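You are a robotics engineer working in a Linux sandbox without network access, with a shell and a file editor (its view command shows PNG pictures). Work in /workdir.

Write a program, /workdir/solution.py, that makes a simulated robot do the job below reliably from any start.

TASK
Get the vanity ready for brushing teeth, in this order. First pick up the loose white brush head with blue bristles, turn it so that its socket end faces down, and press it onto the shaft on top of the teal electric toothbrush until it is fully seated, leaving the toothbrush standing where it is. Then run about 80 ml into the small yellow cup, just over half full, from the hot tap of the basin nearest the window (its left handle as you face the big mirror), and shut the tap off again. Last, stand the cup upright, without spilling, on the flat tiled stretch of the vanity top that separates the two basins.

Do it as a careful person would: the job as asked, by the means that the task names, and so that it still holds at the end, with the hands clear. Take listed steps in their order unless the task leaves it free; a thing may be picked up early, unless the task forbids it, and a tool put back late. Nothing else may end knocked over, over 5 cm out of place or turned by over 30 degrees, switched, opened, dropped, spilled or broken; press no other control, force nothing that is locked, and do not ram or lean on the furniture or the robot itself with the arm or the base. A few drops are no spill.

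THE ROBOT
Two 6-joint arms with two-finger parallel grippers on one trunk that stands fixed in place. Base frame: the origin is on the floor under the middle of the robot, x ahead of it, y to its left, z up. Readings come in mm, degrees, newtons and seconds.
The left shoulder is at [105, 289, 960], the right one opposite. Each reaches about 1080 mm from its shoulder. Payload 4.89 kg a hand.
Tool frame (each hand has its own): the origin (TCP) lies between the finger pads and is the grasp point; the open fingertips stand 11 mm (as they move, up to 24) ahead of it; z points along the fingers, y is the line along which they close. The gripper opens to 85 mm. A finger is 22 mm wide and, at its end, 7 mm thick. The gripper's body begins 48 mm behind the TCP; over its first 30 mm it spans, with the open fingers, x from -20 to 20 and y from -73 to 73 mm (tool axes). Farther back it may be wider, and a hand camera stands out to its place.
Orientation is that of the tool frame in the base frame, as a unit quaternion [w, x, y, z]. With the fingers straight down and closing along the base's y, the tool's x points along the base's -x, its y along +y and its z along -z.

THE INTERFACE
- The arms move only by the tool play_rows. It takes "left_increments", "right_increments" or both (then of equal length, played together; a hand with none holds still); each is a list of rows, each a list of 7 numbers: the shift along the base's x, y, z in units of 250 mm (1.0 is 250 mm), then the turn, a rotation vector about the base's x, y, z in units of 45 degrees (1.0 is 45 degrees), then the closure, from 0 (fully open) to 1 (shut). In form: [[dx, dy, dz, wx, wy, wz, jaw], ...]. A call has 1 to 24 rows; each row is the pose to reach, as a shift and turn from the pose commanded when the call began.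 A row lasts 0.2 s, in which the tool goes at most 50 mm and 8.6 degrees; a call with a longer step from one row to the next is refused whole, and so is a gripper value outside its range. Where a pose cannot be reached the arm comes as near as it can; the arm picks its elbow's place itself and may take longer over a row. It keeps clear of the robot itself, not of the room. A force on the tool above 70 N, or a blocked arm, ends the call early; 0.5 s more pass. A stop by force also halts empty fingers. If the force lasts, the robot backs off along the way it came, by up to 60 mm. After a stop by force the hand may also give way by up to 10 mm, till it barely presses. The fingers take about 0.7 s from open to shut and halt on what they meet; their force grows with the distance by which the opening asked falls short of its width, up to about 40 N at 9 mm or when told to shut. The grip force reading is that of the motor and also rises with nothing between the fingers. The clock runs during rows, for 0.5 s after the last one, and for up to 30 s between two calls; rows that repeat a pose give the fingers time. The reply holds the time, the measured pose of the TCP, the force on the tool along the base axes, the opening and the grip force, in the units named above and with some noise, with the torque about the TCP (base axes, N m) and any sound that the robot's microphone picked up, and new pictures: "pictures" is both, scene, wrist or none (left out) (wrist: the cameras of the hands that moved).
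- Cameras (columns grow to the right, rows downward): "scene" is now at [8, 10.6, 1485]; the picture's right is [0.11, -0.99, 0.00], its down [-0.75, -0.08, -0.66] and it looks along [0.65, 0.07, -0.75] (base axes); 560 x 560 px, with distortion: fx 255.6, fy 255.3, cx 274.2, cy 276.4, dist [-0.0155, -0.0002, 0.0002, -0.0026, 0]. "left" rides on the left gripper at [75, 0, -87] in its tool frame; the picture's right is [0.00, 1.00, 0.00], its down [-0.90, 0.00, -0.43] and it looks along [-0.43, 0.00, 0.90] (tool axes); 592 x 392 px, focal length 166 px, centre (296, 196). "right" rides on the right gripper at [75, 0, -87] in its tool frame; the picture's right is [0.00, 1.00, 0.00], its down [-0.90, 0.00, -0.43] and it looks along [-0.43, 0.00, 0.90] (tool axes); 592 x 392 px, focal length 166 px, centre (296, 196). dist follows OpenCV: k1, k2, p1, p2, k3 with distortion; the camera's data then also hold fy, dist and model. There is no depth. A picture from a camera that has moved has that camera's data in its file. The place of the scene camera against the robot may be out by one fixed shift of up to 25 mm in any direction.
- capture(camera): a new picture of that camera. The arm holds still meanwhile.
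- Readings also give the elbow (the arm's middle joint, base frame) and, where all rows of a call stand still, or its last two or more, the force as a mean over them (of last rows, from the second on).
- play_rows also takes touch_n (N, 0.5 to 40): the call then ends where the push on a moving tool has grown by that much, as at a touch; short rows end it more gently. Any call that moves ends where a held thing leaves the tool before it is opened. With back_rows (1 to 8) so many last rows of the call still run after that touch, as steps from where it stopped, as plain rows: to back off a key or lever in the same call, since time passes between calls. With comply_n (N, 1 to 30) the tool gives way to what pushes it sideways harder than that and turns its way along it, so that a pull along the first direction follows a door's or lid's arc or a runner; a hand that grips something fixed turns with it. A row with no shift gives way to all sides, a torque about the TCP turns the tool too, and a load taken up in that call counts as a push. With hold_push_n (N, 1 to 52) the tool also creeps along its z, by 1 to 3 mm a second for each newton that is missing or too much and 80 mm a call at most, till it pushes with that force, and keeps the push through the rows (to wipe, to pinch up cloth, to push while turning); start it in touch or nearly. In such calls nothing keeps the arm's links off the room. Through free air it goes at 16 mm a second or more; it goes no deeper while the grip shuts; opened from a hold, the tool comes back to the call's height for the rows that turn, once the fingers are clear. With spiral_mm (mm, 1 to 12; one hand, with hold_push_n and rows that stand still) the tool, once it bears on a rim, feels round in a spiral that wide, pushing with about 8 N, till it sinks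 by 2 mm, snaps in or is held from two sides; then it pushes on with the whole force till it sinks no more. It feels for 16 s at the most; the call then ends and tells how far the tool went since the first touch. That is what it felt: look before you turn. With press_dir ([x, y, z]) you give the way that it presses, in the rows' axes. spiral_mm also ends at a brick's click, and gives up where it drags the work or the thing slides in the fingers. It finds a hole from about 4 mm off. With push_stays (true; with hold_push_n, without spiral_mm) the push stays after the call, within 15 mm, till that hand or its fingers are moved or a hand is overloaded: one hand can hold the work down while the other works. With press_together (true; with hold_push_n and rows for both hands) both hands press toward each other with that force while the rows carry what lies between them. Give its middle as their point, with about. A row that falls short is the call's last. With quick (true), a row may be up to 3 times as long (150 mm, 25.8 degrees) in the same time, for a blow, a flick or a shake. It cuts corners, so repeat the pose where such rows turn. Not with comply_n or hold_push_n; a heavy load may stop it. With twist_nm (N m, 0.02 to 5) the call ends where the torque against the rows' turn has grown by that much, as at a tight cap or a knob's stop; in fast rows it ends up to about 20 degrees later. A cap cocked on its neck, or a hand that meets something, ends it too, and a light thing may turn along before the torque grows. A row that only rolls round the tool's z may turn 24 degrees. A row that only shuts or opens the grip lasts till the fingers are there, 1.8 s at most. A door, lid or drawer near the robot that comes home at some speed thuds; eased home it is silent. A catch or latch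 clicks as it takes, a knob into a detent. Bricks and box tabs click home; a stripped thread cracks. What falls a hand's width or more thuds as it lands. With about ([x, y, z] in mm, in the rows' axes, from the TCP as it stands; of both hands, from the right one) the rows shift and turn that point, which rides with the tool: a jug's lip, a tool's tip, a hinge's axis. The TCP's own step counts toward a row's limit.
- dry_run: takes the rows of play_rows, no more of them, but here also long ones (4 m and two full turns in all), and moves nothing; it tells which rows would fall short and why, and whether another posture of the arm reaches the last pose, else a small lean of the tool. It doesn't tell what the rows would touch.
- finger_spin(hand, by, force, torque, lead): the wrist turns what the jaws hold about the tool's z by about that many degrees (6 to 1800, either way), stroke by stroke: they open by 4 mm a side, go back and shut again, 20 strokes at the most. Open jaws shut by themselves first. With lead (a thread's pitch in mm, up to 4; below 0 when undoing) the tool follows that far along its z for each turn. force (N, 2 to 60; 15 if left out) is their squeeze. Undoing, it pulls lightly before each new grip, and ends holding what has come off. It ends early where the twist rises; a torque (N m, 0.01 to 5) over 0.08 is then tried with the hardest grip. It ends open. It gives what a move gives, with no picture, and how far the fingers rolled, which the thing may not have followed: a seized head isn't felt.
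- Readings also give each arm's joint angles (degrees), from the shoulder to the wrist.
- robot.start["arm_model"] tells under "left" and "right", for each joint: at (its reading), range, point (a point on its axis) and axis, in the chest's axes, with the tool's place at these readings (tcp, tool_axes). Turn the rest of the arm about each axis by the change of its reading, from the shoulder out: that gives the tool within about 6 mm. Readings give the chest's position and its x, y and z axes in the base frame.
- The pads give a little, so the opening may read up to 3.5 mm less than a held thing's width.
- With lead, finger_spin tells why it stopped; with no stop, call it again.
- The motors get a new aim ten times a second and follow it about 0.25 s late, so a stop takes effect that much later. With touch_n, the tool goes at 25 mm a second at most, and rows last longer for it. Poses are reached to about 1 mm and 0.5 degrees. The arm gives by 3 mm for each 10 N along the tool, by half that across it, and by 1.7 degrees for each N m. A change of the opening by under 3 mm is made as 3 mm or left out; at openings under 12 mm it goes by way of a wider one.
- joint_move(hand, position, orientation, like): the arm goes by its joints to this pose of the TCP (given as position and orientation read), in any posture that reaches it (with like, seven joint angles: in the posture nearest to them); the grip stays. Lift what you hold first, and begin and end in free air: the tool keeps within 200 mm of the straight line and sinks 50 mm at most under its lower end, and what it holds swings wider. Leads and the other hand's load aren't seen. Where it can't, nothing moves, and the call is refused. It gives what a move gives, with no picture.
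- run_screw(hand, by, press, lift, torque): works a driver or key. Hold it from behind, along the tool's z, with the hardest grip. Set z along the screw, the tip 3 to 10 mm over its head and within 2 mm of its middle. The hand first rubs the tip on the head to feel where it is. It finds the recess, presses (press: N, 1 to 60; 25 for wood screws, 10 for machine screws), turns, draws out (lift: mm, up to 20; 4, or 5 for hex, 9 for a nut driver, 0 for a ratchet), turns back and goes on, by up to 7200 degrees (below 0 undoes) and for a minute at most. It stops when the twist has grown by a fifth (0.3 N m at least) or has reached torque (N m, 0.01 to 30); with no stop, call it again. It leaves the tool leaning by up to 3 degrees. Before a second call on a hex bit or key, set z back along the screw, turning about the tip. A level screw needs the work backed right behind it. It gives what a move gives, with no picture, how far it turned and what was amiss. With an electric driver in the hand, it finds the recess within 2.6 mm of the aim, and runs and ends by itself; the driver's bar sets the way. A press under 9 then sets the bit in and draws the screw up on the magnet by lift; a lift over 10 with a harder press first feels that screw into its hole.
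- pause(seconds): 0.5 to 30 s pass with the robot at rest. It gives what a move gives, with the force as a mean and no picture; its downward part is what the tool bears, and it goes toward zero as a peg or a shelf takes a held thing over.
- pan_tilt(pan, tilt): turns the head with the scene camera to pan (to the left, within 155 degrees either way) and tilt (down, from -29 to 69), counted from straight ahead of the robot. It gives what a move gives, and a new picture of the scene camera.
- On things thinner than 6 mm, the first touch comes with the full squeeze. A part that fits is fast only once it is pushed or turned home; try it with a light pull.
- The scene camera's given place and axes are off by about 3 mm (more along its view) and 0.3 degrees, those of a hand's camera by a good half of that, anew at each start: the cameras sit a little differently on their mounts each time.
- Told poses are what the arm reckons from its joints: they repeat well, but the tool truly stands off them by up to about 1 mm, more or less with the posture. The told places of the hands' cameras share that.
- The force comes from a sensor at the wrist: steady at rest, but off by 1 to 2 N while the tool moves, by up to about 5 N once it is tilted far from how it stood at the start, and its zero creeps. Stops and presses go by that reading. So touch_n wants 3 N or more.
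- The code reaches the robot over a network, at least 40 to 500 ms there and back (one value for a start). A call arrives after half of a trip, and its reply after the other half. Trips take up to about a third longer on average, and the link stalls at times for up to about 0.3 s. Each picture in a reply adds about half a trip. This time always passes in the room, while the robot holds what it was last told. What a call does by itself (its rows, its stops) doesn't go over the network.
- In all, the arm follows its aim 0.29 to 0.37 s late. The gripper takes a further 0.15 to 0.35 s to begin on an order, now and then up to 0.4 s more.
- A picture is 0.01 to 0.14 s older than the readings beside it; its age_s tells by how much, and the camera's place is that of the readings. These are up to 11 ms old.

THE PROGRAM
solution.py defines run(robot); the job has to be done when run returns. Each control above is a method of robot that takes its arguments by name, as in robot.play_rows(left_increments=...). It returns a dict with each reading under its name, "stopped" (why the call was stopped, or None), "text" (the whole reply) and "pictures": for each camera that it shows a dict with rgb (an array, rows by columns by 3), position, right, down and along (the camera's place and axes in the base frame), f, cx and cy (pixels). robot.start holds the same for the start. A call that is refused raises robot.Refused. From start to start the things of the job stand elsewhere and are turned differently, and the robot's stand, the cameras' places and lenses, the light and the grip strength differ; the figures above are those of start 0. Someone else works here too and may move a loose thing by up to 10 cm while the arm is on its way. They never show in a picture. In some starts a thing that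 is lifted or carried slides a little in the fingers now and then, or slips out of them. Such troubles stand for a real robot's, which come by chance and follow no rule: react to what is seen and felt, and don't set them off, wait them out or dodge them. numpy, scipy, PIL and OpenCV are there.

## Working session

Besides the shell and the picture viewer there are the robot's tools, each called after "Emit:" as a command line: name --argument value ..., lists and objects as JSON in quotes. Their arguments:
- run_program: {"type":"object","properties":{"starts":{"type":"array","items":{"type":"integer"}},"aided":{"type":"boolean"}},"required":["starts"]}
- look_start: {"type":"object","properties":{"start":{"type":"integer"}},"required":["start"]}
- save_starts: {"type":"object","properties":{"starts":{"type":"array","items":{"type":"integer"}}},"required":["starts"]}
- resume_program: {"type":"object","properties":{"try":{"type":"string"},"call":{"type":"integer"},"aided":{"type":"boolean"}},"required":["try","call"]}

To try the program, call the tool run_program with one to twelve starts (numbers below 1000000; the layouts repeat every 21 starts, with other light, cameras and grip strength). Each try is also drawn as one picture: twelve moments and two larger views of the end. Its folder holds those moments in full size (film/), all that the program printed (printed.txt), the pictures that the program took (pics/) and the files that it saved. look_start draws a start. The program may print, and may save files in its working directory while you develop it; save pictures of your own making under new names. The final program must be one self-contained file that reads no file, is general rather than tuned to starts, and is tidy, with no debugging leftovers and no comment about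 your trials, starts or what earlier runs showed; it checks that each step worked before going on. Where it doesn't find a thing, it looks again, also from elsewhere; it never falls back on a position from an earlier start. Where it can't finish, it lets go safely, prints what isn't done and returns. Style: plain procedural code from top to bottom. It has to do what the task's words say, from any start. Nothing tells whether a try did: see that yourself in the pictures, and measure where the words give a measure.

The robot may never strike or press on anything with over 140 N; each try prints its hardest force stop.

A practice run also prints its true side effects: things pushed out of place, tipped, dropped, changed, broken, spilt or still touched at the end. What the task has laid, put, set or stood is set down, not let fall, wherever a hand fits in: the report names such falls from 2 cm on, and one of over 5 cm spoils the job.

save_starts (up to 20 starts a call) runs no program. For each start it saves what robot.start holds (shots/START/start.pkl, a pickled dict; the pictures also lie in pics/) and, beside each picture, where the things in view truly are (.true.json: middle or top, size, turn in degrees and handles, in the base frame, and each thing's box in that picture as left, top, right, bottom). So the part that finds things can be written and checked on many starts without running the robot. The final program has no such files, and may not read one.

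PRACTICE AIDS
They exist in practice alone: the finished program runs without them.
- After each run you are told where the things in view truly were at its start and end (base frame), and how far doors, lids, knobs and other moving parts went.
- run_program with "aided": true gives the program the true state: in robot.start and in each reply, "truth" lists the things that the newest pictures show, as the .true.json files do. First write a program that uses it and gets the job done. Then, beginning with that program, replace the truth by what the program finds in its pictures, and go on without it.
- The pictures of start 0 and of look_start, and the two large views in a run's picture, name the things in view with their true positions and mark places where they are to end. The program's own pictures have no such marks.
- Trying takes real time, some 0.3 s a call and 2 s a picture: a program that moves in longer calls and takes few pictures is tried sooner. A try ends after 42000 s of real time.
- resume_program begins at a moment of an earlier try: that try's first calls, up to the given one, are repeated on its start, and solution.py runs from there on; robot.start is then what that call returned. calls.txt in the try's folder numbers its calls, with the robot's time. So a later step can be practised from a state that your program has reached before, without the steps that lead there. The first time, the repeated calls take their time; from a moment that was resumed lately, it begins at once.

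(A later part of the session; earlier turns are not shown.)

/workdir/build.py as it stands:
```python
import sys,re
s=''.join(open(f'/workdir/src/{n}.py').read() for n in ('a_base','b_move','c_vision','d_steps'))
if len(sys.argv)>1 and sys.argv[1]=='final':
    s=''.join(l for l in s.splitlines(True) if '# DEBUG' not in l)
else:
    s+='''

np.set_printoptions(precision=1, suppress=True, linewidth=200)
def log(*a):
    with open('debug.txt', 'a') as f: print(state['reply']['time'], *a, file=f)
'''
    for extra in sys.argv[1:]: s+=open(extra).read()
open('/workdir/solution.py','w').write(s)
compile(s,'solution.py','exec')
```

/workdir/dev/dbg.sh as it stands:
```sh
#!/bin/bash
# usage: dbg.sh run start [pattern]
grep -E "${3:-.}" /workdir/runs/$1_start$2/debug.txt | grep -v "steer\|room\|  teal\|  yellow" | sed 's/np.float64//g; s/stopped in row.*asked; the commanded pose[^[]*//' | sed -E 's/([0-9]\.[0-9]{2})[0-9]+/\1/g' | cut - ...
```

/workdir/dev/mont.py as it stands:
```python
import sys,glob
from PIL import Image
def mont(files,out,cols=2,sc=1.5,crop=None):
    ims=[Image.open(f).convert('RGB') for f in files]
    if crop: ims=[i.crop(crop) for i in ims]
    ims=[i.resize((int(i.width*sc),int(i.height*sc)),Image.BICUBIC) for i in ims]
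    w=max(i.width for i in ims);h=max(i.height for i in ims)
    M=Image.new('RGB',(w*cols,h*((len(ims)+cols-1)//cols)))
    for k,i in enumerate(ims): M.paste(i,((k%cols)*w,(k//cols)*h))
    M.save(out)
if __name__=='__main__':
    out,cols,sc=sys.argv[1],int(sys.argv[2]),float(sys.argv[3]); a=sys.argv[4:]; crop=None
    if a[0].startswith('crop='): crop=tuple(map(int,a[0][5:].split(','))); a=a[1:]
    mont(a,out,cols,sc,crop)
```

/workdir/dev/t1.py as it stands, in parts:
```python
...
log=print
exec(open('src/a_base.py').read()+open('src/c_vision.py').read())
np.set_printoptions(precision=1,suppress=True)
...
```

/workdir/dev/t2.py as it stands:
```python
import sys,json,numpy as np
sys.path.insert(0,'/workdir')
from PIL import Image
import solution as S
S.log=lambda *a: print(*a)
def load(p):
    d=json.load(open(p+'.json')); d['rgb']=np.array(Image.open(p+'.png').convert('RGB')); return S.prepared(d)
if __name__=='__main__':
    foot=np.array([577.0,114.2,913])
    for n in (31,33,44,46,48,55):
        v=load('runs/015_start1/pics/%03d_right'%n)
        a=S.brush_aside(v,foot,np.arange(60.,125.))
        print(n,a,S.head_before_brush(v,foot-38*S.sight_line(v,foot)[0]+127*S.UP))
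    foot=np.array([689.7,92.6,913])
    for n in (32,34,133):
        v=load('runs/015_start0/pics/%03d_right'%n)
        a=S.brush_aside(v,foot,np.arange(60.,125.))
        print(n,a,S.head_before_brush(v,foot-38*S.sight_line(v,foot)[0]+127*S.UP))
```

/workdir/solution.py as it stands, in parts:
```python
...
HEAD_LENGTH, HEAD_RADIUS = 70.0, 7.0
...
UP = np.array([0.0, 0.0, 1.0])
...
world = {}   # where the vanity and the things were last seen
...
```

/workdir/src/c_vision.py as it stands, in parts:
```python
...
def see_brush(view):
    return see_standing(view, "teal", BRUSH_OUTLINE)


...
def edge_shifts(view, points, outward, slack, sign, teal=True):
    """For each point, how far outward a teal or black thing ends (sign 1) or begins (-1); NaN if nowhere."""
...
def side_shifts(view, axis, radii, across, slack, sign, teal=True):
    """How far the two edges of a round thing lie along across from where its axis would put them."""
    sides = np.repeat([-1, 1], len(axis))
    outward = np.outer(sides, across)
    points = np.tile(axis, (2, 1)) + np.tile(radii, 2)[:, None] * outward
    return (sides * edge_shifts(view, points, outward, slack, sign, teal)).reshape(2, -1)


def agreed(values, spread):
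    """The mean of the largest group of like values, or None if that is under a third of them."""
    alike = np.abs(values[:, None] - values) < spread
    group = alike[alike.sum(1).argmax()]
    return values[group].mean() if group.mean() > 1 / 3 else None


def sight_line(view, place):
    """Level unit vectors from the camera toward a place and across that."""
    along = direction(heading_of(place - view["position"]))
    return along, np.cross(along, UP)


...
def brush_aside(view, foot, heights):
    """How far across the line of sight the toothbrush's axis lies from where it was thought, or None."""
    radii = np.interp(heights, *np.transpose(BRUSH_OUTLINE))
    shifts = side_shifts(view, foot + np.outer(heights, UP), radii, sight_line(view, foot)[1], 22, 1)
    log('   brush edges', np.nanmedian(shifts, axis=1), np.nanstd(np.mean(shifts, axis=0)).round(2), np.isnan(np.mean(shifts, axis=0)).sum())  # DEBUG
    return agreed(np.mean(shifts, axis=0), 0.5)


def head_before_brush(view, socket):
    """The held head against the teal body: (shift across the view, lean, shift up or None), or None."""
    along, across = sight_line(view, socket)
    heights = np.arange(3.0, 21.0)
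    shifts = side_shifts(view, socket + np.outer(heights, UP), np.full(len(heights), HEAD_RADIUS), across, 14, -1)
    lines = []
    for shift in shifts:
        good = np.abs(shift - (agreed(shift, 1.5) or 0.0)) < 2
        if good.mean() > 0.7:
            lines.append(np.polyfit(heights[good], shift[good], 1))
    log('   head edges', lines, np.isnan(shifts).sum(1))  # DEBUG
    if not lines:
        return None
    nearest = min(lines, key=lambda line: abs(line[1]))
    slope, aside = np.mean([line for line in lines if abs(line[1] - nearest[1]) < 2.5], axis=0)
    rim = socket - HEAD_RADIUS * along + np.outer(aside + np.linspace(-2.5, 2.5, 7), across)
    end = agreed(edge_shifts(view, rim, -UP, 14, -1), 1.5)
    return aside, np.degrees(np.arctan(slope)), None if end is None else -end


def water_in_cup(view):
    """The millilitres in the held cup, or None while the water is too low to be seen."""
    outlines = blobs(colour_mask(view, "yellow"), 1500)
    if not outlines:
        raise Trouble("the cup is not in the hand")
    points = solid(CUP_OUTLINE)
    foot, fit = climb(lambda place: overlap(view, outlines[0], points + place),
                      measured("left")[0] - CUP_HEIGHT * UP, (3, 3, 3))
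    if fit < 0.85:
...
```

View /tmp/m1.png

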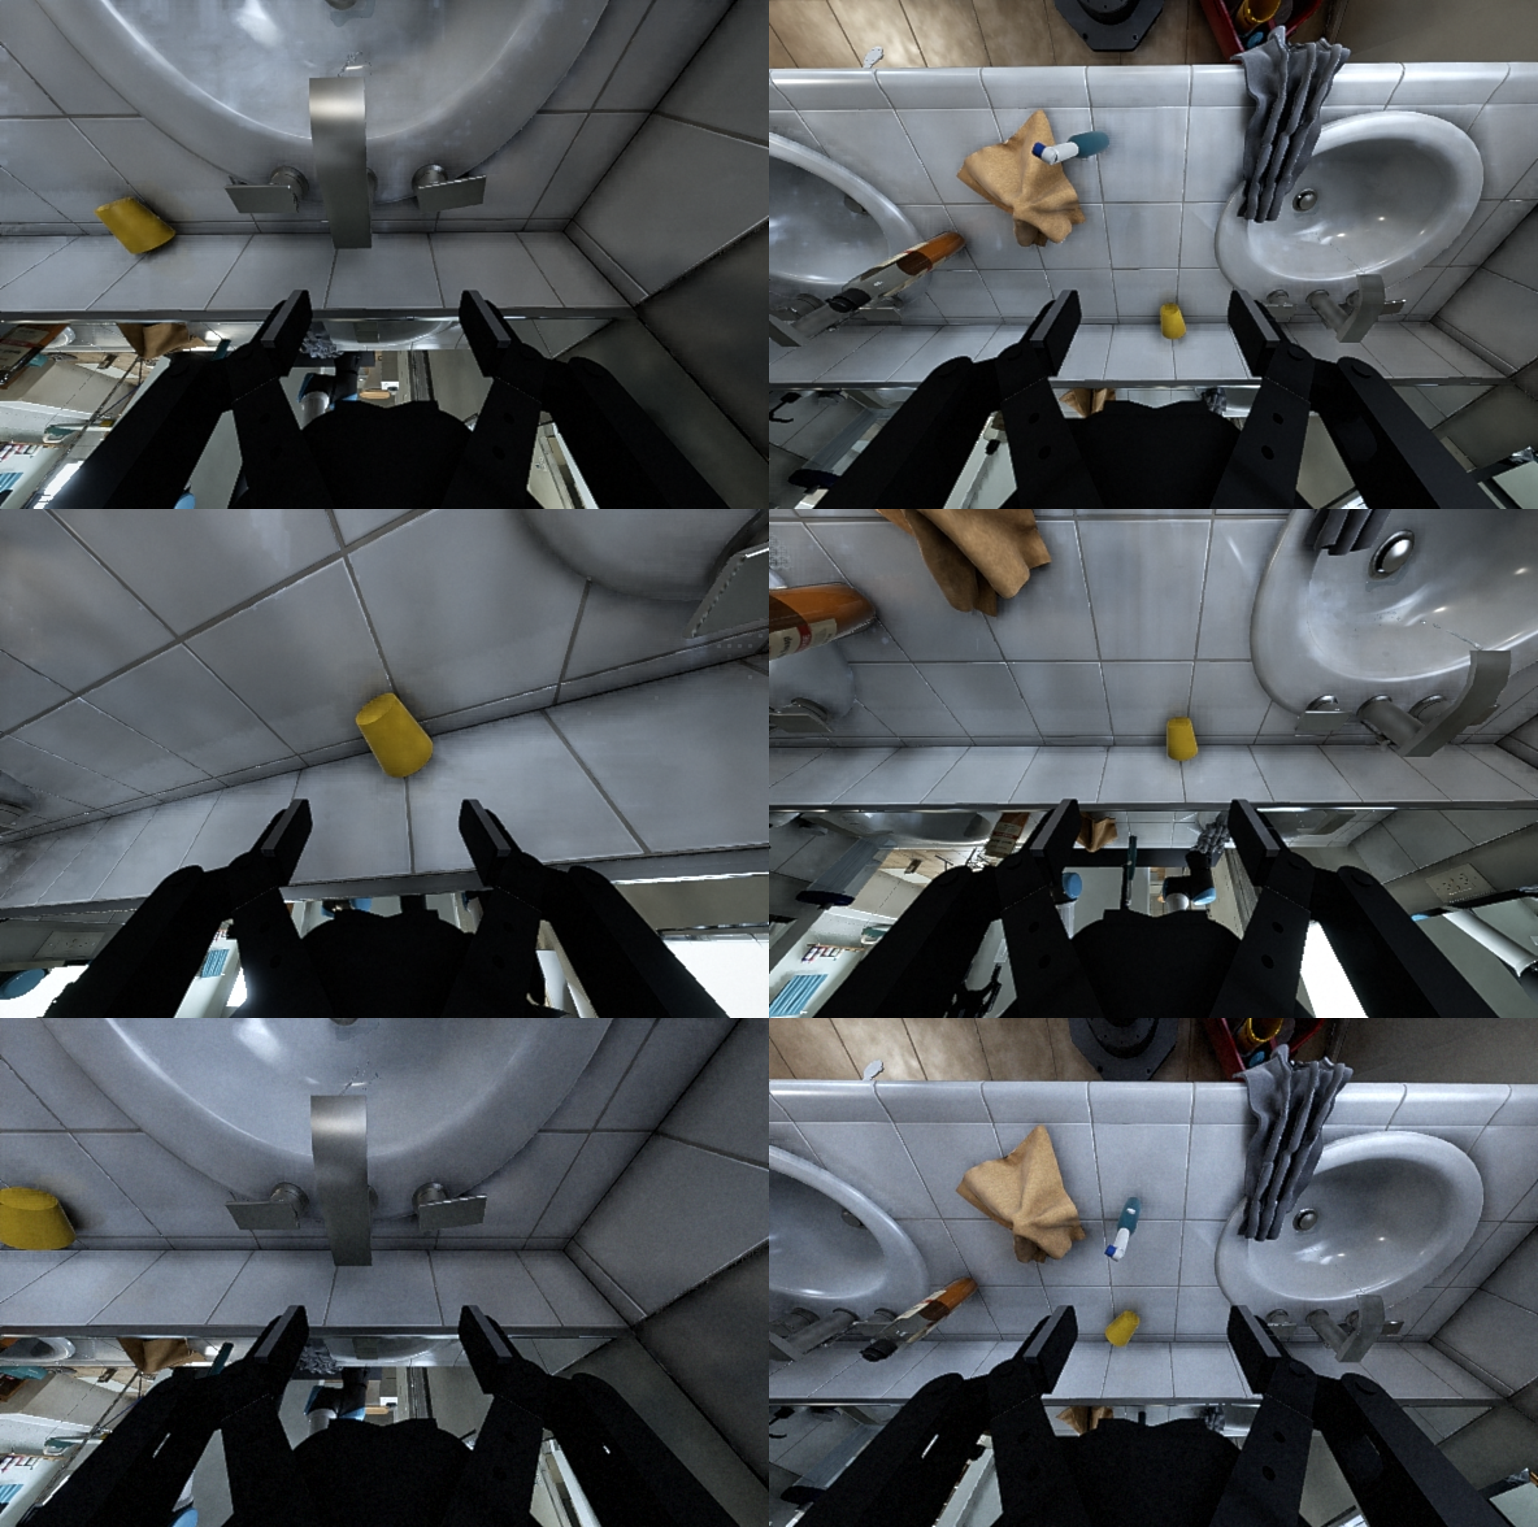

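```bash
cd /workdir; for s in 4 17; do echo == $s; dev/dbg.sh 019 $s "poke|push|depth|sight|holder|grip head|touched" | head -32; done; for s in 13 5 10 16 21 6; do echo == $s; dev/dbg.sh 019 $s "poke|push|depth|holder"| head -22; done
```

```text
== 4
24.4    touched -1.07 -1.02
29.5    grip head 14.0 25.6
40.4    sight 0.93 ((-1.34), (-0.94), (2.95))
41.5    sight 0.1 ((-0.85), (-0.14), (0.26))
44.7    holder 7.29 [705.5  94.  913. ] [37.7 -0.  28.6] 75
54.4    poke [0. 0. 0.] [ 0.1  0.4 -1.6] 2.9 [1.3, -0.1, 4.2]
58.2    poke [ 0.7 -1.1  0. ] [ 1.3 -1.   2.5] 2.6 [1.7, -0.4, 3.4]
66.8    poke [-0.7  1.1  0. ] [-0.6  1.  -1.8] 2.6 [1.9, 0.0, 3.0]
78.8    poke [1.1 0.7 0. ] [0.7 1.4 2.1] 2.2 [2.0, -0.7, 3.0]
82.2    poke [-1.1 -0.7  0. ] [-1.1 -1.   2.3] 2.0 [2.3, -0.5, 3.1]
87.8    poke [ 1.3 -0.2  0. ] [1.3 0.  2.4] 2.0 [1.8, 0.1, 3.8]
99.4    poke [-1.3  0.2  0. ] [-2.  -0.2  2.4] 2.2 [1.8, 0.1, 3.3]
105.4    poke [0.2 1.3 0. ] [ 0.5  1.  -2.3] 2.6 [2.5, 0.2, 3.5]
112.8    poke [-0.2 -1.3  0. ] [-0.8 -1.3  2.5] 2.6 [2.5, 0.0, 3.7]
118.7    sight 0.27 ((0.60), (1.61), (0.13))
122.1    holder 13.25 [709.5  98.7 913. ] [37.5 -0.  29.2] 75
127.4    poke [0. 0. 0.] [ 0.1  0.2 -2.1] 2.7 [1.4, -0.6, 2.6]
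136.1    poke [ 0.9 -0.9  0. ] [ 0.6 -0.3 -1.6] 2.2 [1.7, -0.7, 3.2]
140.8    poke [-0.9  0.9  0. ] [-1.3  0.5  2.6] 1.9 [1.9, -0.9, 3.4]
152.5    poke [0.9 0.9 0. ] [1.  1.4 2.4] 1.9 [1.8, -0.4, 2.6]
156.8    poke [-0.9 -0.9  0. ] [-1.2 -0.8  2.6] 2.2 [1.8, -1.2, 3.4]
162.7    poke [1.3 0.  0. ] [ 1.   0.5 -2.1] 2.0 [1.8, -1.3, 3.5]
167.4    poke [-1.3 -0.   0. ] [-1.4  0.1  2.7] 1.8 [2.0, -0.9, 3.6]
170.8    poke [-0.   1.3  0. ] [-0.6  1.   2.4] 1.7 [1.3, -0.8, 3.3]
174.3    poke [ 0.  -1.3  0. ] [-0.6 -1.   2.5] 2.7 [2.3, -1.0, 3.8]
179.8    sight 0.76 ((-0.55), (2.59), (0.48))
180.9    sight -0.06 ((0.07), (-0.63), (0.11))
184.3    holder 10.28 [708.3  96.7 913. ] [37.  -0.  28.5] 77.59
190.4    poke [0. 0. 0.] [-0.3  0.1 -1.6] 2.6 [1.3, -0.5, 2.2]
194.6    poke [ 0.9 -0.9  0. ] [ 0.3 -0.4 -1.7] 2.1 [1.9, -0.9, 3.0]
203.1    poke [-0.9  0.9  0. ] [-0.8  1.4  2.7] 2.8 [1.5, -1.3, 3.3]
214.8    poke [0.9 0.9 0. ] [-0.2  1.5  2.8] 2.1 [0.6, -1.1, 3.1]
== 17
30.5    touched -0.82 -0.82
36.9    grip head 13.9 24.5
50.1    sight 0.6 ((1.68), (1.31), (1.46))
54.4    holder 4.96 [784.9 -20.4 913. ] [38.4 -0.  32.8] 75
70.8    poke [0. 0. 0.] [-0.4 -0.4  2.3] -1.1 [-2.9, -3.8, -0.7]
87.0    poke [ 0.9 -0.9  0. ] [ 1.4 -1.3  2.5] -1.4 [-3.0, -3.7, -1.1]
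98.5    poke [-0.9  0.9  0. ] [-0.8  1.3 -2.2] -1.4 [-3.1, -3.9, -1.1]
112.5    poke [0.9 0.9 0. ] [0.5 1.4 2.3] -1.6 [-2.5, -3.9, -0.5]
118.5    poke [-0.9 -0.9  0. ] [-1.5 -0.9  2.3] -1.6 [-2.6, -3.8, -1.3]
123.0    poke [1.3 0.  0. ] [0.8 0.4 2.3] -1.9 [-3.2, -3.9, -0.7]
128.1    poke [-1.3 -0.   0. ] [-1.4  0.1 -1.9] -1.9 [-2.6, -4.0, -1.5]
134.4    poke [-0.   1.3  0. ] [0.2 1.  2.3] -1.9 [-2.7, -3.7, -0.8]
139.2    poke [ 0.  -1.3  0. ] [-0.2 -0.7  2.2] -1.7 [-2.7, -3.7, -1.0]
146.9    sight 0.08 ((0.52), (-0.31), (-0.01))
151.4    holder 4.97 [784.2 -20.7 913. ] [38.3 -0.  33.4] 75
159.9    poke [0. 0. 0.] [-0.6  0.5 -2.1] -1.8 [-2.8, -3.8, -0.8]
164.8    poke [ 0.9 -0.9  0. ] [ 0.4 -0.7  2.3] -1.9 [-2.8, -3.9, -0.8]
172.5    poke [-0.9  0.9  0. ] [-1.   1.  -1.8] -1.8 [-3.3, -3.9, -1.1]
178.6    poke [0.9 0.9 0. ] [0.7 1.3 2.4] -1.7 [-2.9, -3.9, -1.0]
188.9    poke [-0.9 -0.9  0. ] [-1.4 -0.5 -2.4] -1.9 [-3.3, -3.7, -1.7]
194.4    poke [1.3 0.  0. ] [ 0.7 -0.2 -1.9] -3.3 [-3.1, -3.9, -2.6]
201.8    poke [-1.3 -0.   0. ] [-1.6  0.2  2.2] -1.9 [-2.9, -3.7, -1.1]
210.7    poke [-0.   1.3  0. ] [-0.   1.3 -2.2] -1.8 [-2.8, -3.7, -0.8]
227.1    poke [ 0.  -1.3  0. ] [ 0.  -1.5  2.5] -1.5 [-3.0, -3.4, -1.1]
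234.4    sight -0.05 ((0.42), (0.04), (-0.31))
239.1    holder 5.38 [785.8 -20.6 913. ] [38.5 -0.  33.8] 75
246.4    poke [0. 0. 0.] [-0.7  0.6 -2.9] -1.8 [-2.9, -3.5, -2.2]
263.4    poke [ 0.9 -0.9  0. ] [ 0.1 -1.1 -2.6] -3.1 [-3.3, -3.5, -1.1]
279.9    poke [-0.9  0.9  0. ] [-0.8  0.4  1.9] -2.3 [-3.3, -3.7, -1.2]
287.6    poke [0.9 0.9 0. ] [ 0.7  0.7 -2.3] -2.2 [-3.3, -3.5, -2.0]
303.8    poke [-0.9 -0.9  0. ] [-1.6 -0.7  2. ] -2.0 [-2.9, -3.6, -0.7]
320.4    poke [1.3 0.  0. ] [ 0.8  0.5 -2.5] -1.9 [-3.3, -3.6, -2.3]
== 13
64.4    holder -1.00 [567.7  85.4 913. ] [43.8 -0.  32.1] 75
80.0    poke [0. 0. 0.] [ 0.3 -0.8 -4.3] 2.6 [0.9, 0.7, 3.3]
81.1    push 1125.3 [1.0, 1.1, 8.0] []
82.2    push 1125.2 [1.9, 0.7, 16.0] []
82.2    depth 4.18
97.0    poke [ 0.9 -0.9  0. ] [ 0.9 -1.4 -4.3] 2.8 [1.2, -0.2, 4.0]
98.1    push 1125.3 [1.0, 0.5, 8.3] []
99.2    push 1125.3 [-0.1, 1.1, 17.0] []
99.2    depth 4.12
105.0    poke [-0.9  0.9  0. ] [-0.9  0.7 -4.2] 2.5 [1.3, 0.2, 3.4]
106.1    push 1125.4 [1.6, 0.6, 8.3] []
107.3    push 1125.1 [2.4, 0.5, 15.5] []
107.3    depth 4.24
122.6    poke [0.9 0.9 0. ] [ 0.6  1.3 -8.5] 2.5 [0.5, 0.4, 2.9]
123.7    push 1121.1 [1.1, 0.5, 7.5] []
124.8    push 1119.5 [1.2, 0.7, 11.2] []
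126.0    push 1116.1 [1.2, 0.5, 9.6] []
127.1    push 1115.2 [1.6, 1.5, 13.6] []
127.1    depth 14.27
128.2    push 1114.4 [1.9, 0.6, 17.4] []
129.3    push 1113.5 [1.0, 2.1, 22.5] []
130.4    push 1109.2 [0.8, 2.2, 18.5] ['heard: snap']
== 5
51.6    holder 3.28 [707.6 148.5 913. ] [39.9  0.  24.7] 77.78
56.5    poke [0. 0. 0.] [ 0.3  0.1 -4.9] 1.0 [2.7, 1.5, 1.3]
57.4    push 1118.5 [2.8, 1.3, 6.7] []
58.4    push 1117.4 [3.2, 1.7, 10.2] []
59.3    push 1113.8 [3.4, 1.3, 7.5] []
60.2    push 1112.8 [2.9, 2.1, 11.2] []
60.2    depth 10.32
61.2    push 1112.4 [2.6, 2.2, 14.7] []
62.1    push 1111.7 [3.6, 2.3, 20.0] []
63.0    push 1110.9 [3.4, 2.9, 24.2] []
64.0    push 1106.5 [3.4, 2.9, 21.4] ['heard: snap']
64.9    push 1106.3 [4.4, 3.3, 27.0] []
== 10
57.6    holder -0.60 [795.  -83.5 913. ] [45.4  0.  33.1] 75
64.0    poke [0. 0. 0.] [ 0.   0.2 -6.8] 0.4 [3.1, -2.0, 3.5]
65.2    push 1123.6 [3.9, -2.6, 5.9] []
66.5    push 1122.7 [4.5, -2.7, 9.5] []
67.8    push 1119.0 [2.6, -2.0, 8.4] []
69.0    push 1118.4 [3.7, -2.3, 12.5] []
69.0    depth 12.72
70.3    push 1117.4 [3.5, -1.5, 16.0] []
71.5    push 1116.1 [4.0, -1.2, 17.5] []
72.8    push 1113.0 [4.6, -1.5, 17.5] []
74.0    push 1112.0 [4.1, -1.5, 20.1] []
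75.3    push 1109.1 [3.2, -1.6, 19.8] []
76.5    push 1108.4 [5.2, -1.8, 24.6] []
77.8    push 1104.3 [4.7, -1.4, 18.9] ['heard: snap']
79.1    push 1102.6 [4.6, -1.6, 21.3] []
== 16
55.4    holder 3.71 [632.5  26.5 913. ] [44.  -0.  29.4] 75
61.8    poke [0. 0. 0.] [-0.5  0.2 -2.4] -1.2 [0.2, 3.6, -0.1]
76.8    poke [ 0.9 -0.9  0. ] [ 1.3 -1.1 -2.5] -0.7 [0.3, 3.6, 0.0]
87.3    poke [-0.9  0.9  0. ] [-1.1  0.7 -2.5] -0.7 [0.3, 3.9, 0.1]
92.8    poke [0.9 0.9 0. ] [ 0.6  1.  -6.4] -1.1 [0.2, 3.8, 0.2]
94.0    push 1122.5 [0.5, 4.0, 3.5] []
95.1    push 1121.4 [-0.6, 3.4, 6.3] []
96.2    push 1118.0 [0.2, 3.8, 4.3] []
97.3    push 1116.9 [-1.2, 3.4, 7.5] []
98.4    push 1116.0 [0.2, 2.9, 11.0] []
98.4    depth 12.87
99.5    push 1115.1 [0.1, 3.4, 16.0] []
100.6    push 1114.5 [0.5, 3.3, 19.9] []
101.7    push 1110.2 [0.2, 4.9, 16.7] ['heard: snap']
102.8    push 1110.0 [0.8, 3.6, 20.4] []
== 21
53.0    holder 0.71 [690.1  88.7 913. ] [45.4 -0.  33.2] 75
59.1    poke [0. 0. 0.] [-0.  -0.4 -1.1] 0.5 [2.8, 0.1, 1.3]
73.5    poke [ 0.9 -0.9  0. ] [ 1.  -0.1 -1.1] 0.3 [1.4, 0.4, 0.9]
88.5    poke [-0.9  0.9  0. ] [-1.5  0.2 -5.9] 0.8 [1.7, 0.5, 0.8]
89.5    push 1125.0 [2.3, 0.3, 5.7] []
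90.6    push 1122.7 [2.1, 0.9, 5.1] []
91.7    push 1120.6 [3.2, -0.2, 6.3] []
92.8    push 1119.8 [3.1, 0.6, 10.5] []
93.9    push 1119.0 [3.0, 0.5, 14.4] []
93.9    depth 12.10
95.0    push 1118.2 [2.7, -0.6, 17.3] []
96.1    push 1113.8 [2.1, -0.7, 13.8] ['heard: snap']
97.2    push 1113.7 [2.7, -0.4, 18.9] []
== 6
54.8    holder 5.30 [545.4  86.9 913. ] [40.8 -0.  35.7] 75
60.6    poke [0. 0. 0.] [ 0.   0.4 -3.3] 1.4 [-0.7, 0.9, 1.3]
61.6    push 1123.9 [0.0, 1.0, 5.9] []
62.6    push 1121.4 [-0.5, 1.4, 4.5] []
63.5    push 1119.5 [-0.4, 1.9, 6.4] []
64.5    push 1118.4 [-0.6, 2.3, 10.8] []
65.5    push 1117.4 [0.0, 2.0, 14.0] []
65.5    depth 9.86
66.5    push 1113.5 [-0.7, 2.7, 11.7] ['heard: snap']
67.7    push 1112.7 [0.2, 2.1, 15.6] []
```

```bash
cd /workdir; dev/dbg.sh 019 12 "sight|edges|holder|grip head|stop" | head -40; ls runs/019_start12/pics | grep right.png | tr '\n' ' '; cat runs/019_start12/printed.txt; cat dev/t3.py dev/t5.py
```

```text
36.5 stop left [626.3 290.  938.7] [-0.1, 0.8, 0.2]
41.6    grip head 14.1 26.5
54.1    brush edges [ 0.7 -0.2] 3.38 0
54.1    head edges [array([ 0.2, -1.3]), array([-0. ,  2.5])] [0 0]
54.1    sight 0.3 ((-1.29), (10.93), (-1.75))
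55.5    brush edges [ 0.8 -0.5] 2.59 0
55.5    head edges [array([ 0.1, -1.7]), array([-0.1,  3.1])] [0 0]
55.5    sight 0.1 ((-1.66), (7.79), (0.58))
56.9    brush edges [ 0.6 -0.6] 2.41 0
56.9    head edges [array([ 0.1, -2. ]), array([-0.2,  3.7])] [0 2]
56.9    sight -0.0 ((-2.02), (5.29), (0.75))
58.1    brush edges [ 0.4 -0.5] 1.91 0
58.1    head edges [] [ 6 10]
58.1    sight -0.06 None
59.3    brush edges [ 0.6 -0.4] 2.04 0
59.3    head edges [array([-0. , 11.7])] [4 0]
59.3    sight 0.1 ((11.72), (-2.34), None)
60.6    brush edges [ 0.5 -0.6] 0.16 0
60.6    head edges [array([-0. ,  9.8])] [ 0 14]
60.6    sight -0.05 ((9.75), (-1.88), None)
61.8    brush edges [ 0.6 -0.5] 0.08 0
61.8    head edges [array([-0. ,  0.2])] [ 0 18]
61.8    sight 0.05 ((0.21), (-2.23), None)
63.0    brush edges [ 0.6 -0.5] 0.21 0
63.0    head edges [array([-0., -0.])] [ 0 18]
63.0    sight 0.02 ((-0.04), (-2.20), None)
64.2    brush edges [ 0.5 -0.5] 0.22 0
64.2    head edges [array([-0., -0.])] [ 0 18]
64.2    sight -0.03 ((-0.01), (-2.04), None)
000_right.png 042_right.png 047_right.png 049_right.png 051_right.png 054_right.png 056_right.png 058_right.png 060_right.png 062_right.png 065_right.png Trying again: the head does not show before the toothbrush
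Trying again: there is no room for the arm
Trying again: there is no room for the arm
Trying again: there is no room for the arm
Stopped: there is no room for the arm
Not done: fitting the brush head, filling the cup, standing the cup between the basins
import sys,glob,numpy as np,cv2
sys.path.insert(0,'/workdir'); sys.path.insert(0,'/workdir/dev')
import solution as S
from t2 import load
S.log=lambda *a: None
T={21:(688,89),2:(855,16),3:(487,211),4:(700,89),5:(705,148),8:(488,171),9:(466,81),10:(795,-83),11:(511,123),14:(700,195)}
V={21:(714,517),2:(714,567),3:(714,517),4:(714,567),5:(714,517),8:(714,517),9:(664,567),10:(714,517),11:(664,517),14:(664,517)}
for s,t in T.items():
    S.world['vanity']=np.array([*V[s],0.])
    out=[]
    for p in sorted(glob.glob(f'runs/016_start{s}/pics/*.png')):
        if 'scene' in p or '000_' in p: continue
        v=load(p[:-4]); f=S.see_brush(v)
        if f is None: continue
        al,ac=S.sight_line(v,np.r_[t,913]); e=f-np.r_[t,913]
        out.append('%s%s d%.0f(%.1f,%.1f)'%(p.split('/')[-1][1:3],p.split('_')[-1][0],np.linalg.norm((v['position']-f)[:2]),e@al,e@ac))
    print(s,' '.join(out[:7]))
import sys,glob,numpy as np,cv2,warnings
warnings.simplefilter('ignore')
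sys.path.insert(0,'/workdir'); sys.path.insert(0,'/workdir/dev'); sys.path.insert(0,'/tmp')
import solution as S, old_sol as O
from t2 import load
L=[]
S.log=lambda *a: L.append(a) ; O.log=lambda *a: None
T={0:(687,90),1:(575,112),21:(688,89),2:(855,16),3:(487,211),4:(700,89),5:(705,148),8:(488,171),9:(466,81),10:(795,-83),11:(511,123),14:(700,195)}
r=lambda x: None if x is None else (round(float(x),2) if np.isscalar(x) else [r(y) for y in x])
for s,t in T.items():
    n=0
    for p in sorted(glob.glob(f'runs/01[56]_start{s}/pics/*.png')):
        if 'scene' in p or '000_' in p: continue
        v=load(p[:-4]); foot=np.r_[t,913.]; d=np.linalg.norm((v['position']-foot)[:2]); z=v['position'][2]
        if 'right' in p and abs(d-240)<25:
            a=O.brush_aside(v,foot,np.arange(60.,125.)); L.clear(); b=S.brush_aside(v,foot,np.arange(25.,76.))
            f=foot+(b or 0)*S.sight_line(v,foot)[1]; sock=f-38*S.sight_line(v,f)[0]+127*S.UP
            h0=O.head_before_brush(v,sock); h1=S.head_before_brush(v,sock)
            if h0 or h1:
                n+=1
                if n<4: print(s,p[-13:-4],r(a),r(b),'head',r(h0),r(h1),[int(l[1][1]) for l in L if 'peaks' in l[0]])
        elif 'left' in p and d<150 and abs(z-1085)<25 and n>0:
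            a=O.brush_aside(v,foot,np.arange(110.,146.)); L.clear(); b=S.brush_aside(v,foot,np.arange(110.,146.))
            print(s,p[-12:-4],'holder',r(a),r(b),[int(l[1][1]) for l in L if 'peaks' in l[0]]); n=10
```

```bash
cd /workdir; python dev/mont.py /tmp/m1.png 4 4 crop=250,90,350,250 runs/019_start12/pics/{042,047,049,051}_right.png runs/019_start4/pics/$(ls runs/019_start4/pics | grep right.png | sed -n 3p) runs/019_start17/pics/$(ls runs/019_start17/pics | grep right.png | sed -n 3p) runs/019_start13/pics/038_right.png runs/019_start6/pics/035_right.png
```

```text
(no output)
```

View /tmp/m1.png

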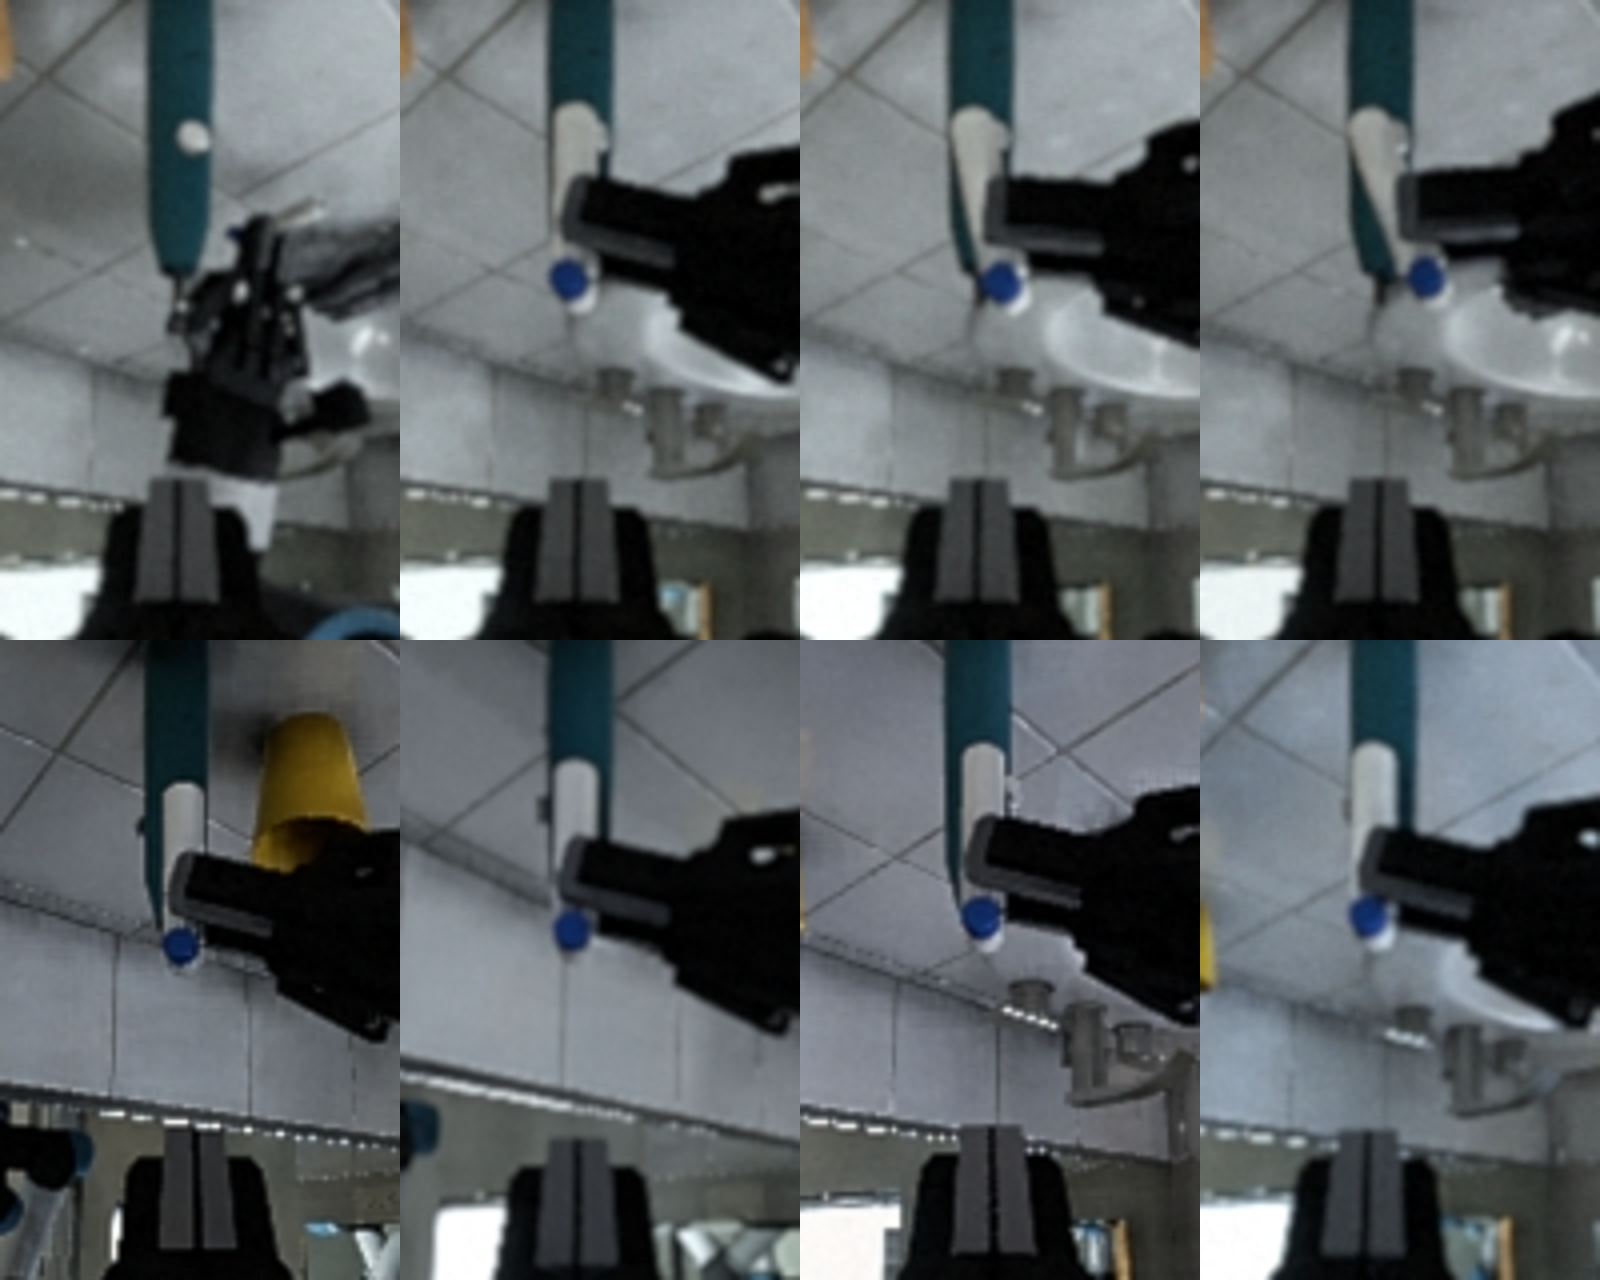

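```bash
cd /workdir; cp solution.py /tmp/old_sol.py; python - <<'E'
import re
p='src/c_vision.py'; s=open(p).read()
a=s.index('def head_before_brush'); b=s.index('def water_in_cup')
s=s[:a]+'''def head_before_brush(view, socket):
    """The held head against the teal body: (shift across the view, lean, shift up or None), or None."""
    along, across = sight_line(view, socket)
    heights = np.arange(3.0, 21.0)
    shifts = side_shifts(view, socket + np.outer(heights, UP), np.full(len(heights), HEAD_RADIUS), across, 14, -1)
    lines = np.mgrid[-0.5:0.51:0.02, -14:14.1:0.25].reshape(2, -1).T
    misses = np.nan_to_num(shifts - (lines[:, :1] * heights + lines[:, 1:])[:, None], nan=99.0)
    on_line = np.abs(misses[np.exp(-misses ** 2 / 1.3).sum((1, 2)).argmax()]) < 1.2
    log('   head edges', on_line.sum(1), [np.median(s[g]).round(2) for s, g in zip(shifts, on_line) if g.any()])  # DEBUG
    if on_line.sum(1).max() < 0.7 * len(heights):
        return None
    rows = on_line.sum(1)
    slope = np.polyfit(heights[on_line[rows.argmax()]], shifts[rows.argmax(), on_line[rows.argmax()]], 1)[0]
    aside = np.mean([np.median((side - slope * heights)[good]) for side, good in zip(shifts, on_line) if good.sum() > 3])
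    rim = socket - HEAD_RADIUS * along + np.outer(aside + np.linspace(-2.5, 2.5, 7), across)
    end = agreed(edge_shifts(view, rim, -UP, 14, -1), 1.5)
    return aside, np.degrees(np.arctan(slope)), None if end is None else -end


'''+s[b:]
open(p,'w').write(s)
E
python build.py; cat > dev/t6.py <<'E'
import sys,glob,numpy as np,cv2,warnings,re
warnings.simplefilter('ignore')
sys.path.insert(0,'/workdir'); sys.path.insert(0,'/workdir/dev'); sys.path.insert(0,'/tmp')
import solution as S, old_sol as O
from t2 import load
L=[]
S.log=lambda *a: L.append(a) ; O.log=lambda *a: None
r=lambda x: None if x is None else (round(float(x),2) if np.isscalar(x) else [r(y) for y in x])
for d in sorted(glob.glob('runs/01[69]_start*')):
    foot=None; n=0
    for p in sorted(glob.glob(d+'/pics/*right.png')):
        if '000_' in p: continue
        v=load(p[:-4])
        if foot is None:
            S.world['vanity']=np.array([700,550,0.]); foot=S.see_brush(v); continue
        b=S.brush_aside(v,foot,np.arange(25.,76.))
        f=foot+(b or 0)*S.sight_line(v,foot)[1]
        sock=f-45*S.sight_line(v,f)[0]+116*S.UP if '019' in d else f-38*S.sight_line(v,f)[0]+127*S.UP
        L.clear(); h0=O.head_before_brush(v,sock); h1=S.head_before_brush(v,sock)
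        if h0 or h1:
            n+=1
            if n<5: print(d[5:],p[-13:-10],r(h0),r(h1),L[-1][1],r(L[-1][2]))
E
python dev/t6.py
```

```text
016_start10 032 [-2.16, 0.89, -4.99] [-2.28, 1.37, -4.98] [18 18] [-2.45, -1.6]
016_start10 039 [-2.03, -0.88, -6.41] [-2.11, -0.34, -6.41] [17 18] [-2.57, -1.76]
016_start10 047 [-1.78, -0.21, -5.78] [-1.75, -0.42, -5.78] [17 18] [-2.17, -1.5]
016_start10 054 [-1.33, -0.04, -6.88] [-1.43, 0.37, -6.89] [18 18] [-1.59, -1.11]
016_start11 042 [-0.83, -0.72, -1.33] [-0.92, -0.72, -1.32] [11 18] [-1.12, -0.99]
016_start14 032 [-0.01, -0.19, -1.73] [0.06, -0.44, -1.73] [18 18] [-0.46, 0.4]
016_start2 035 [-0.42, 0.5, 2.19] [-0.59, 1.3, 2.2] [18 16] [-0.57, -0.14]
016_start21 067 [-0.35, 0.18, -1.82] [-0.11, 0.18, -1.84] [18  7] [-0.31, 0.18]
016_start3 032 [-1.0, 0.07, -2.96] [-1.07, 0.44, -2.96] [18 18] [-1.42, -0.53]
016_start3 039 [-0.48, 0.04, -3.27] [-0.55, 0.37, -3.27] [18 18] [-0.43, -0.5]
016_start3 046 [-0.81, 0.11, -4.1] [-0.76, -0.28, -4.09] [18 18] [-0.7, -0.9]
016_start3 053 [-0.55, -1.04, -2.8] [-0.4, -1.78, -2.8] [18 18] [-1.1, -0.53]
016_start4 033 [-3.52, 1.28, 4.98] [-3.5, 1.28, 4.98] [ 2 18] [-2.23, -3.23]
016_start4 035 [-0.44, 0.42, 2.97] [-0.42, 0.3, 2.97] [18 18] [-0.35, -0.34]
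016_start4 046 [-0.17, -1.21, 2.69] [-0.1, -1.68, 2.7] [18 18] [-0.3, -0.46]
016_start4 056 [-1.5, -0.67, 3.77] [-1.33, -1.48, 3.77] [18 18] [-1.54, -1.77]
016_start5 032 [0.73, -0.48, 2.53] [0.71, -0.38, 2.53] [18 18] [0.54, 0.71]
016_start8 048 [-0.07, 1.33, -1.95] [0.02, 0.91, -1.95] [18 18] [-0.31, 0.63]
016_start9 037 [-0.57, 0.04, -14.77] [-0.8, 1.15, -14.76] [18 18] [-1.09, -0.05]
016_start9 039 [-0.57, 0.04, -14.78] [-0.81, 1.15, -14.77] [18 18] [-1.09, -0.06]
019_start10 034 [-0.53, -0.16, -5.4] [-0.9, -0.16, -5.4] [ 7 18] [-1.33, -0.55]
019_start10 036 [-0.42, -0.67, -0.05] [-0.81, -0.67, -0.09] [ 8 18] [-1.41, -0.56]
019_start12 047 [1.43, -1.03, -2.73] [1.31, -1.03, -2.74] [11 18] [0.89, 1.23]
019_start12 049 [-1.95, 8.1, -0.11] [2.56, -8.46, -1.06] [11 18] [0.26, 1.07]
019_start12 051 [-2.33, 5.7, 0.64] [-2.28, 5.7, 0.58] [17  6] [-1.15, -0.39]
019_start12 056 None [1.89, -18.64, 0.66] [ 0 18] [-1.91]
019_start13 038 [-1.89, 0.56, -2.74] [-1.9, 0.56, -2.74] [ 0 18] [-1.82]
019_start13 040 [-0.49, 0.69, 0.46] [-0.74, 0.69, 0.47] [12 18] [-0.8, -0.38]
019_start13 114 [-15.5, -1.23, None] None [ 0 12] [-15.64]
019_start16 034 [-3.93, 1.47, -2.92] [-3.91, 1.47, -2.92] [ 0 18] [-3.73]
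019_start16 036 [-1.4, 3.68, -0.41] [-0.69, 1.11, -0.49] [12 18] [-0.92, 0.01]
019_start17 034 [0.84, 1.31, 1.25] [0.97, 0.72, 1.23] [18 18] [0.78, 1.5]
019_start17 118 [0.35, -0.29, -0.65] [0.22, 0.21, -0.65] [18 18] [-0.05, 0.59]
019_start17 185 [0.02, -0.0, 0.23] [0.35, -0.0, 0.2] [18 12] [0.01, 0.69]
019_start17 281 [0.02, 0.12, 1.74] [-0.02, 0.25, 1.74] [18 18] [-0.34, 0.41]
019_start21 033 [-0.37, 0.39, -6.43] [0.1, 0.39, -6.45] [18  5] [-0.29, 0.61]
019_start21 035 [-0.31, 0.49, 0.22] [-0.31, 0.49, 0.23] [18  3] [-0.21, 0.71]
019_start3 033 [-0.66, -0.14, -2.04] [-0.7, 0.04, -2.04] [18 18] [-1.12, -0.25]
019_start4 032 [-2.46, -0.94, 2.66] [-2.46, -0.94, 2.66] [ 0 18] [-2.65]
019_start4 034 [-0.77, -0.15, 0.37] [-0.88, 0.42, 0.37] [18 18] [-0.68, -0.89]
019_start4 120 [-0.28, 0.95, 4.63] [-0.29, 0.76, 4.63] [18 18] [-0.03, -0.22]
019_start4 184 [-1.2, 2.56, 4.01] [-1.03, 1.65, 4.0] [18 18] [-0.73, -0.64]
019_start5 033 [-0.28, -7.04, 2.14] [0.7, -10.24, 2.34] [ 0 18] [-2.19]
019_start5 035 [-1.28, 4.01, 0.92] [-1.4, 4.51, 0.94] [18 18] [-0.7, -0.14]
019_start5 037 [-0.14, 1.74, 0.39] [-0.62, 4.01, 0.4] [18 18] [0.02, 0.45]
019_start6 035 [2.51, 0.43, -0.28] [2.51, 0.43, -0.28] [18  0] [2.58]
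019_start6 037 [1.17, -1.0, 0.88] [1.17, -0.84, 0.88] [18 18] [0.76, 1.26]
```

```bash
cd /workdir; dev/dbg.sh 019 5 "sight|edges|holder|grip head|stop" | head -14; python dev/mont.py /tmp/m1.png 4 5 crop=265,100,335,190 runs/019_start5/pics/{033,035,037}_right.png runs/019_start16/pics/036_right.png
```

```text
28.4 stop left [623.4 188.  937.8] [-0.5, 0.2, 1.1]
33.9    grip head 14.1 42.8
45.6    brush edges [1.6 0.2] 0.12 0
45.6    head edges [array([-0.1,  0.3])] [18  0]
45.6    sight 0.91 ((0.33), (-6.40), (1.88))
46.9    brush edges [ 0.9 -0.7] 0.15 0
46.9    head edges [array([ 0.1, -2.6]), array([ 0.1, -1.6])] [0 0]
46.9    sight 0.06 ((-2.10), (4.18), (0.08))
48.2    brush edges [ 0.9 -0.9] 0.15 0
48.2    head edges [array([ 0.1, -1.3]), array([-0. ,  0.1])] [0 0]
48.2    sight 0.0 ((-0.57), (1.78), (-0.13))
51.6    brush edges [3.4 3.2] 0.24 0
51.6    holder 3.28 [707.6 148.5 913. ] [39.9  0.  24.7] 77.78
56.5 stop left [ 694.4  157.4 1118.4] [2.7, 1.5, 1.3]
```

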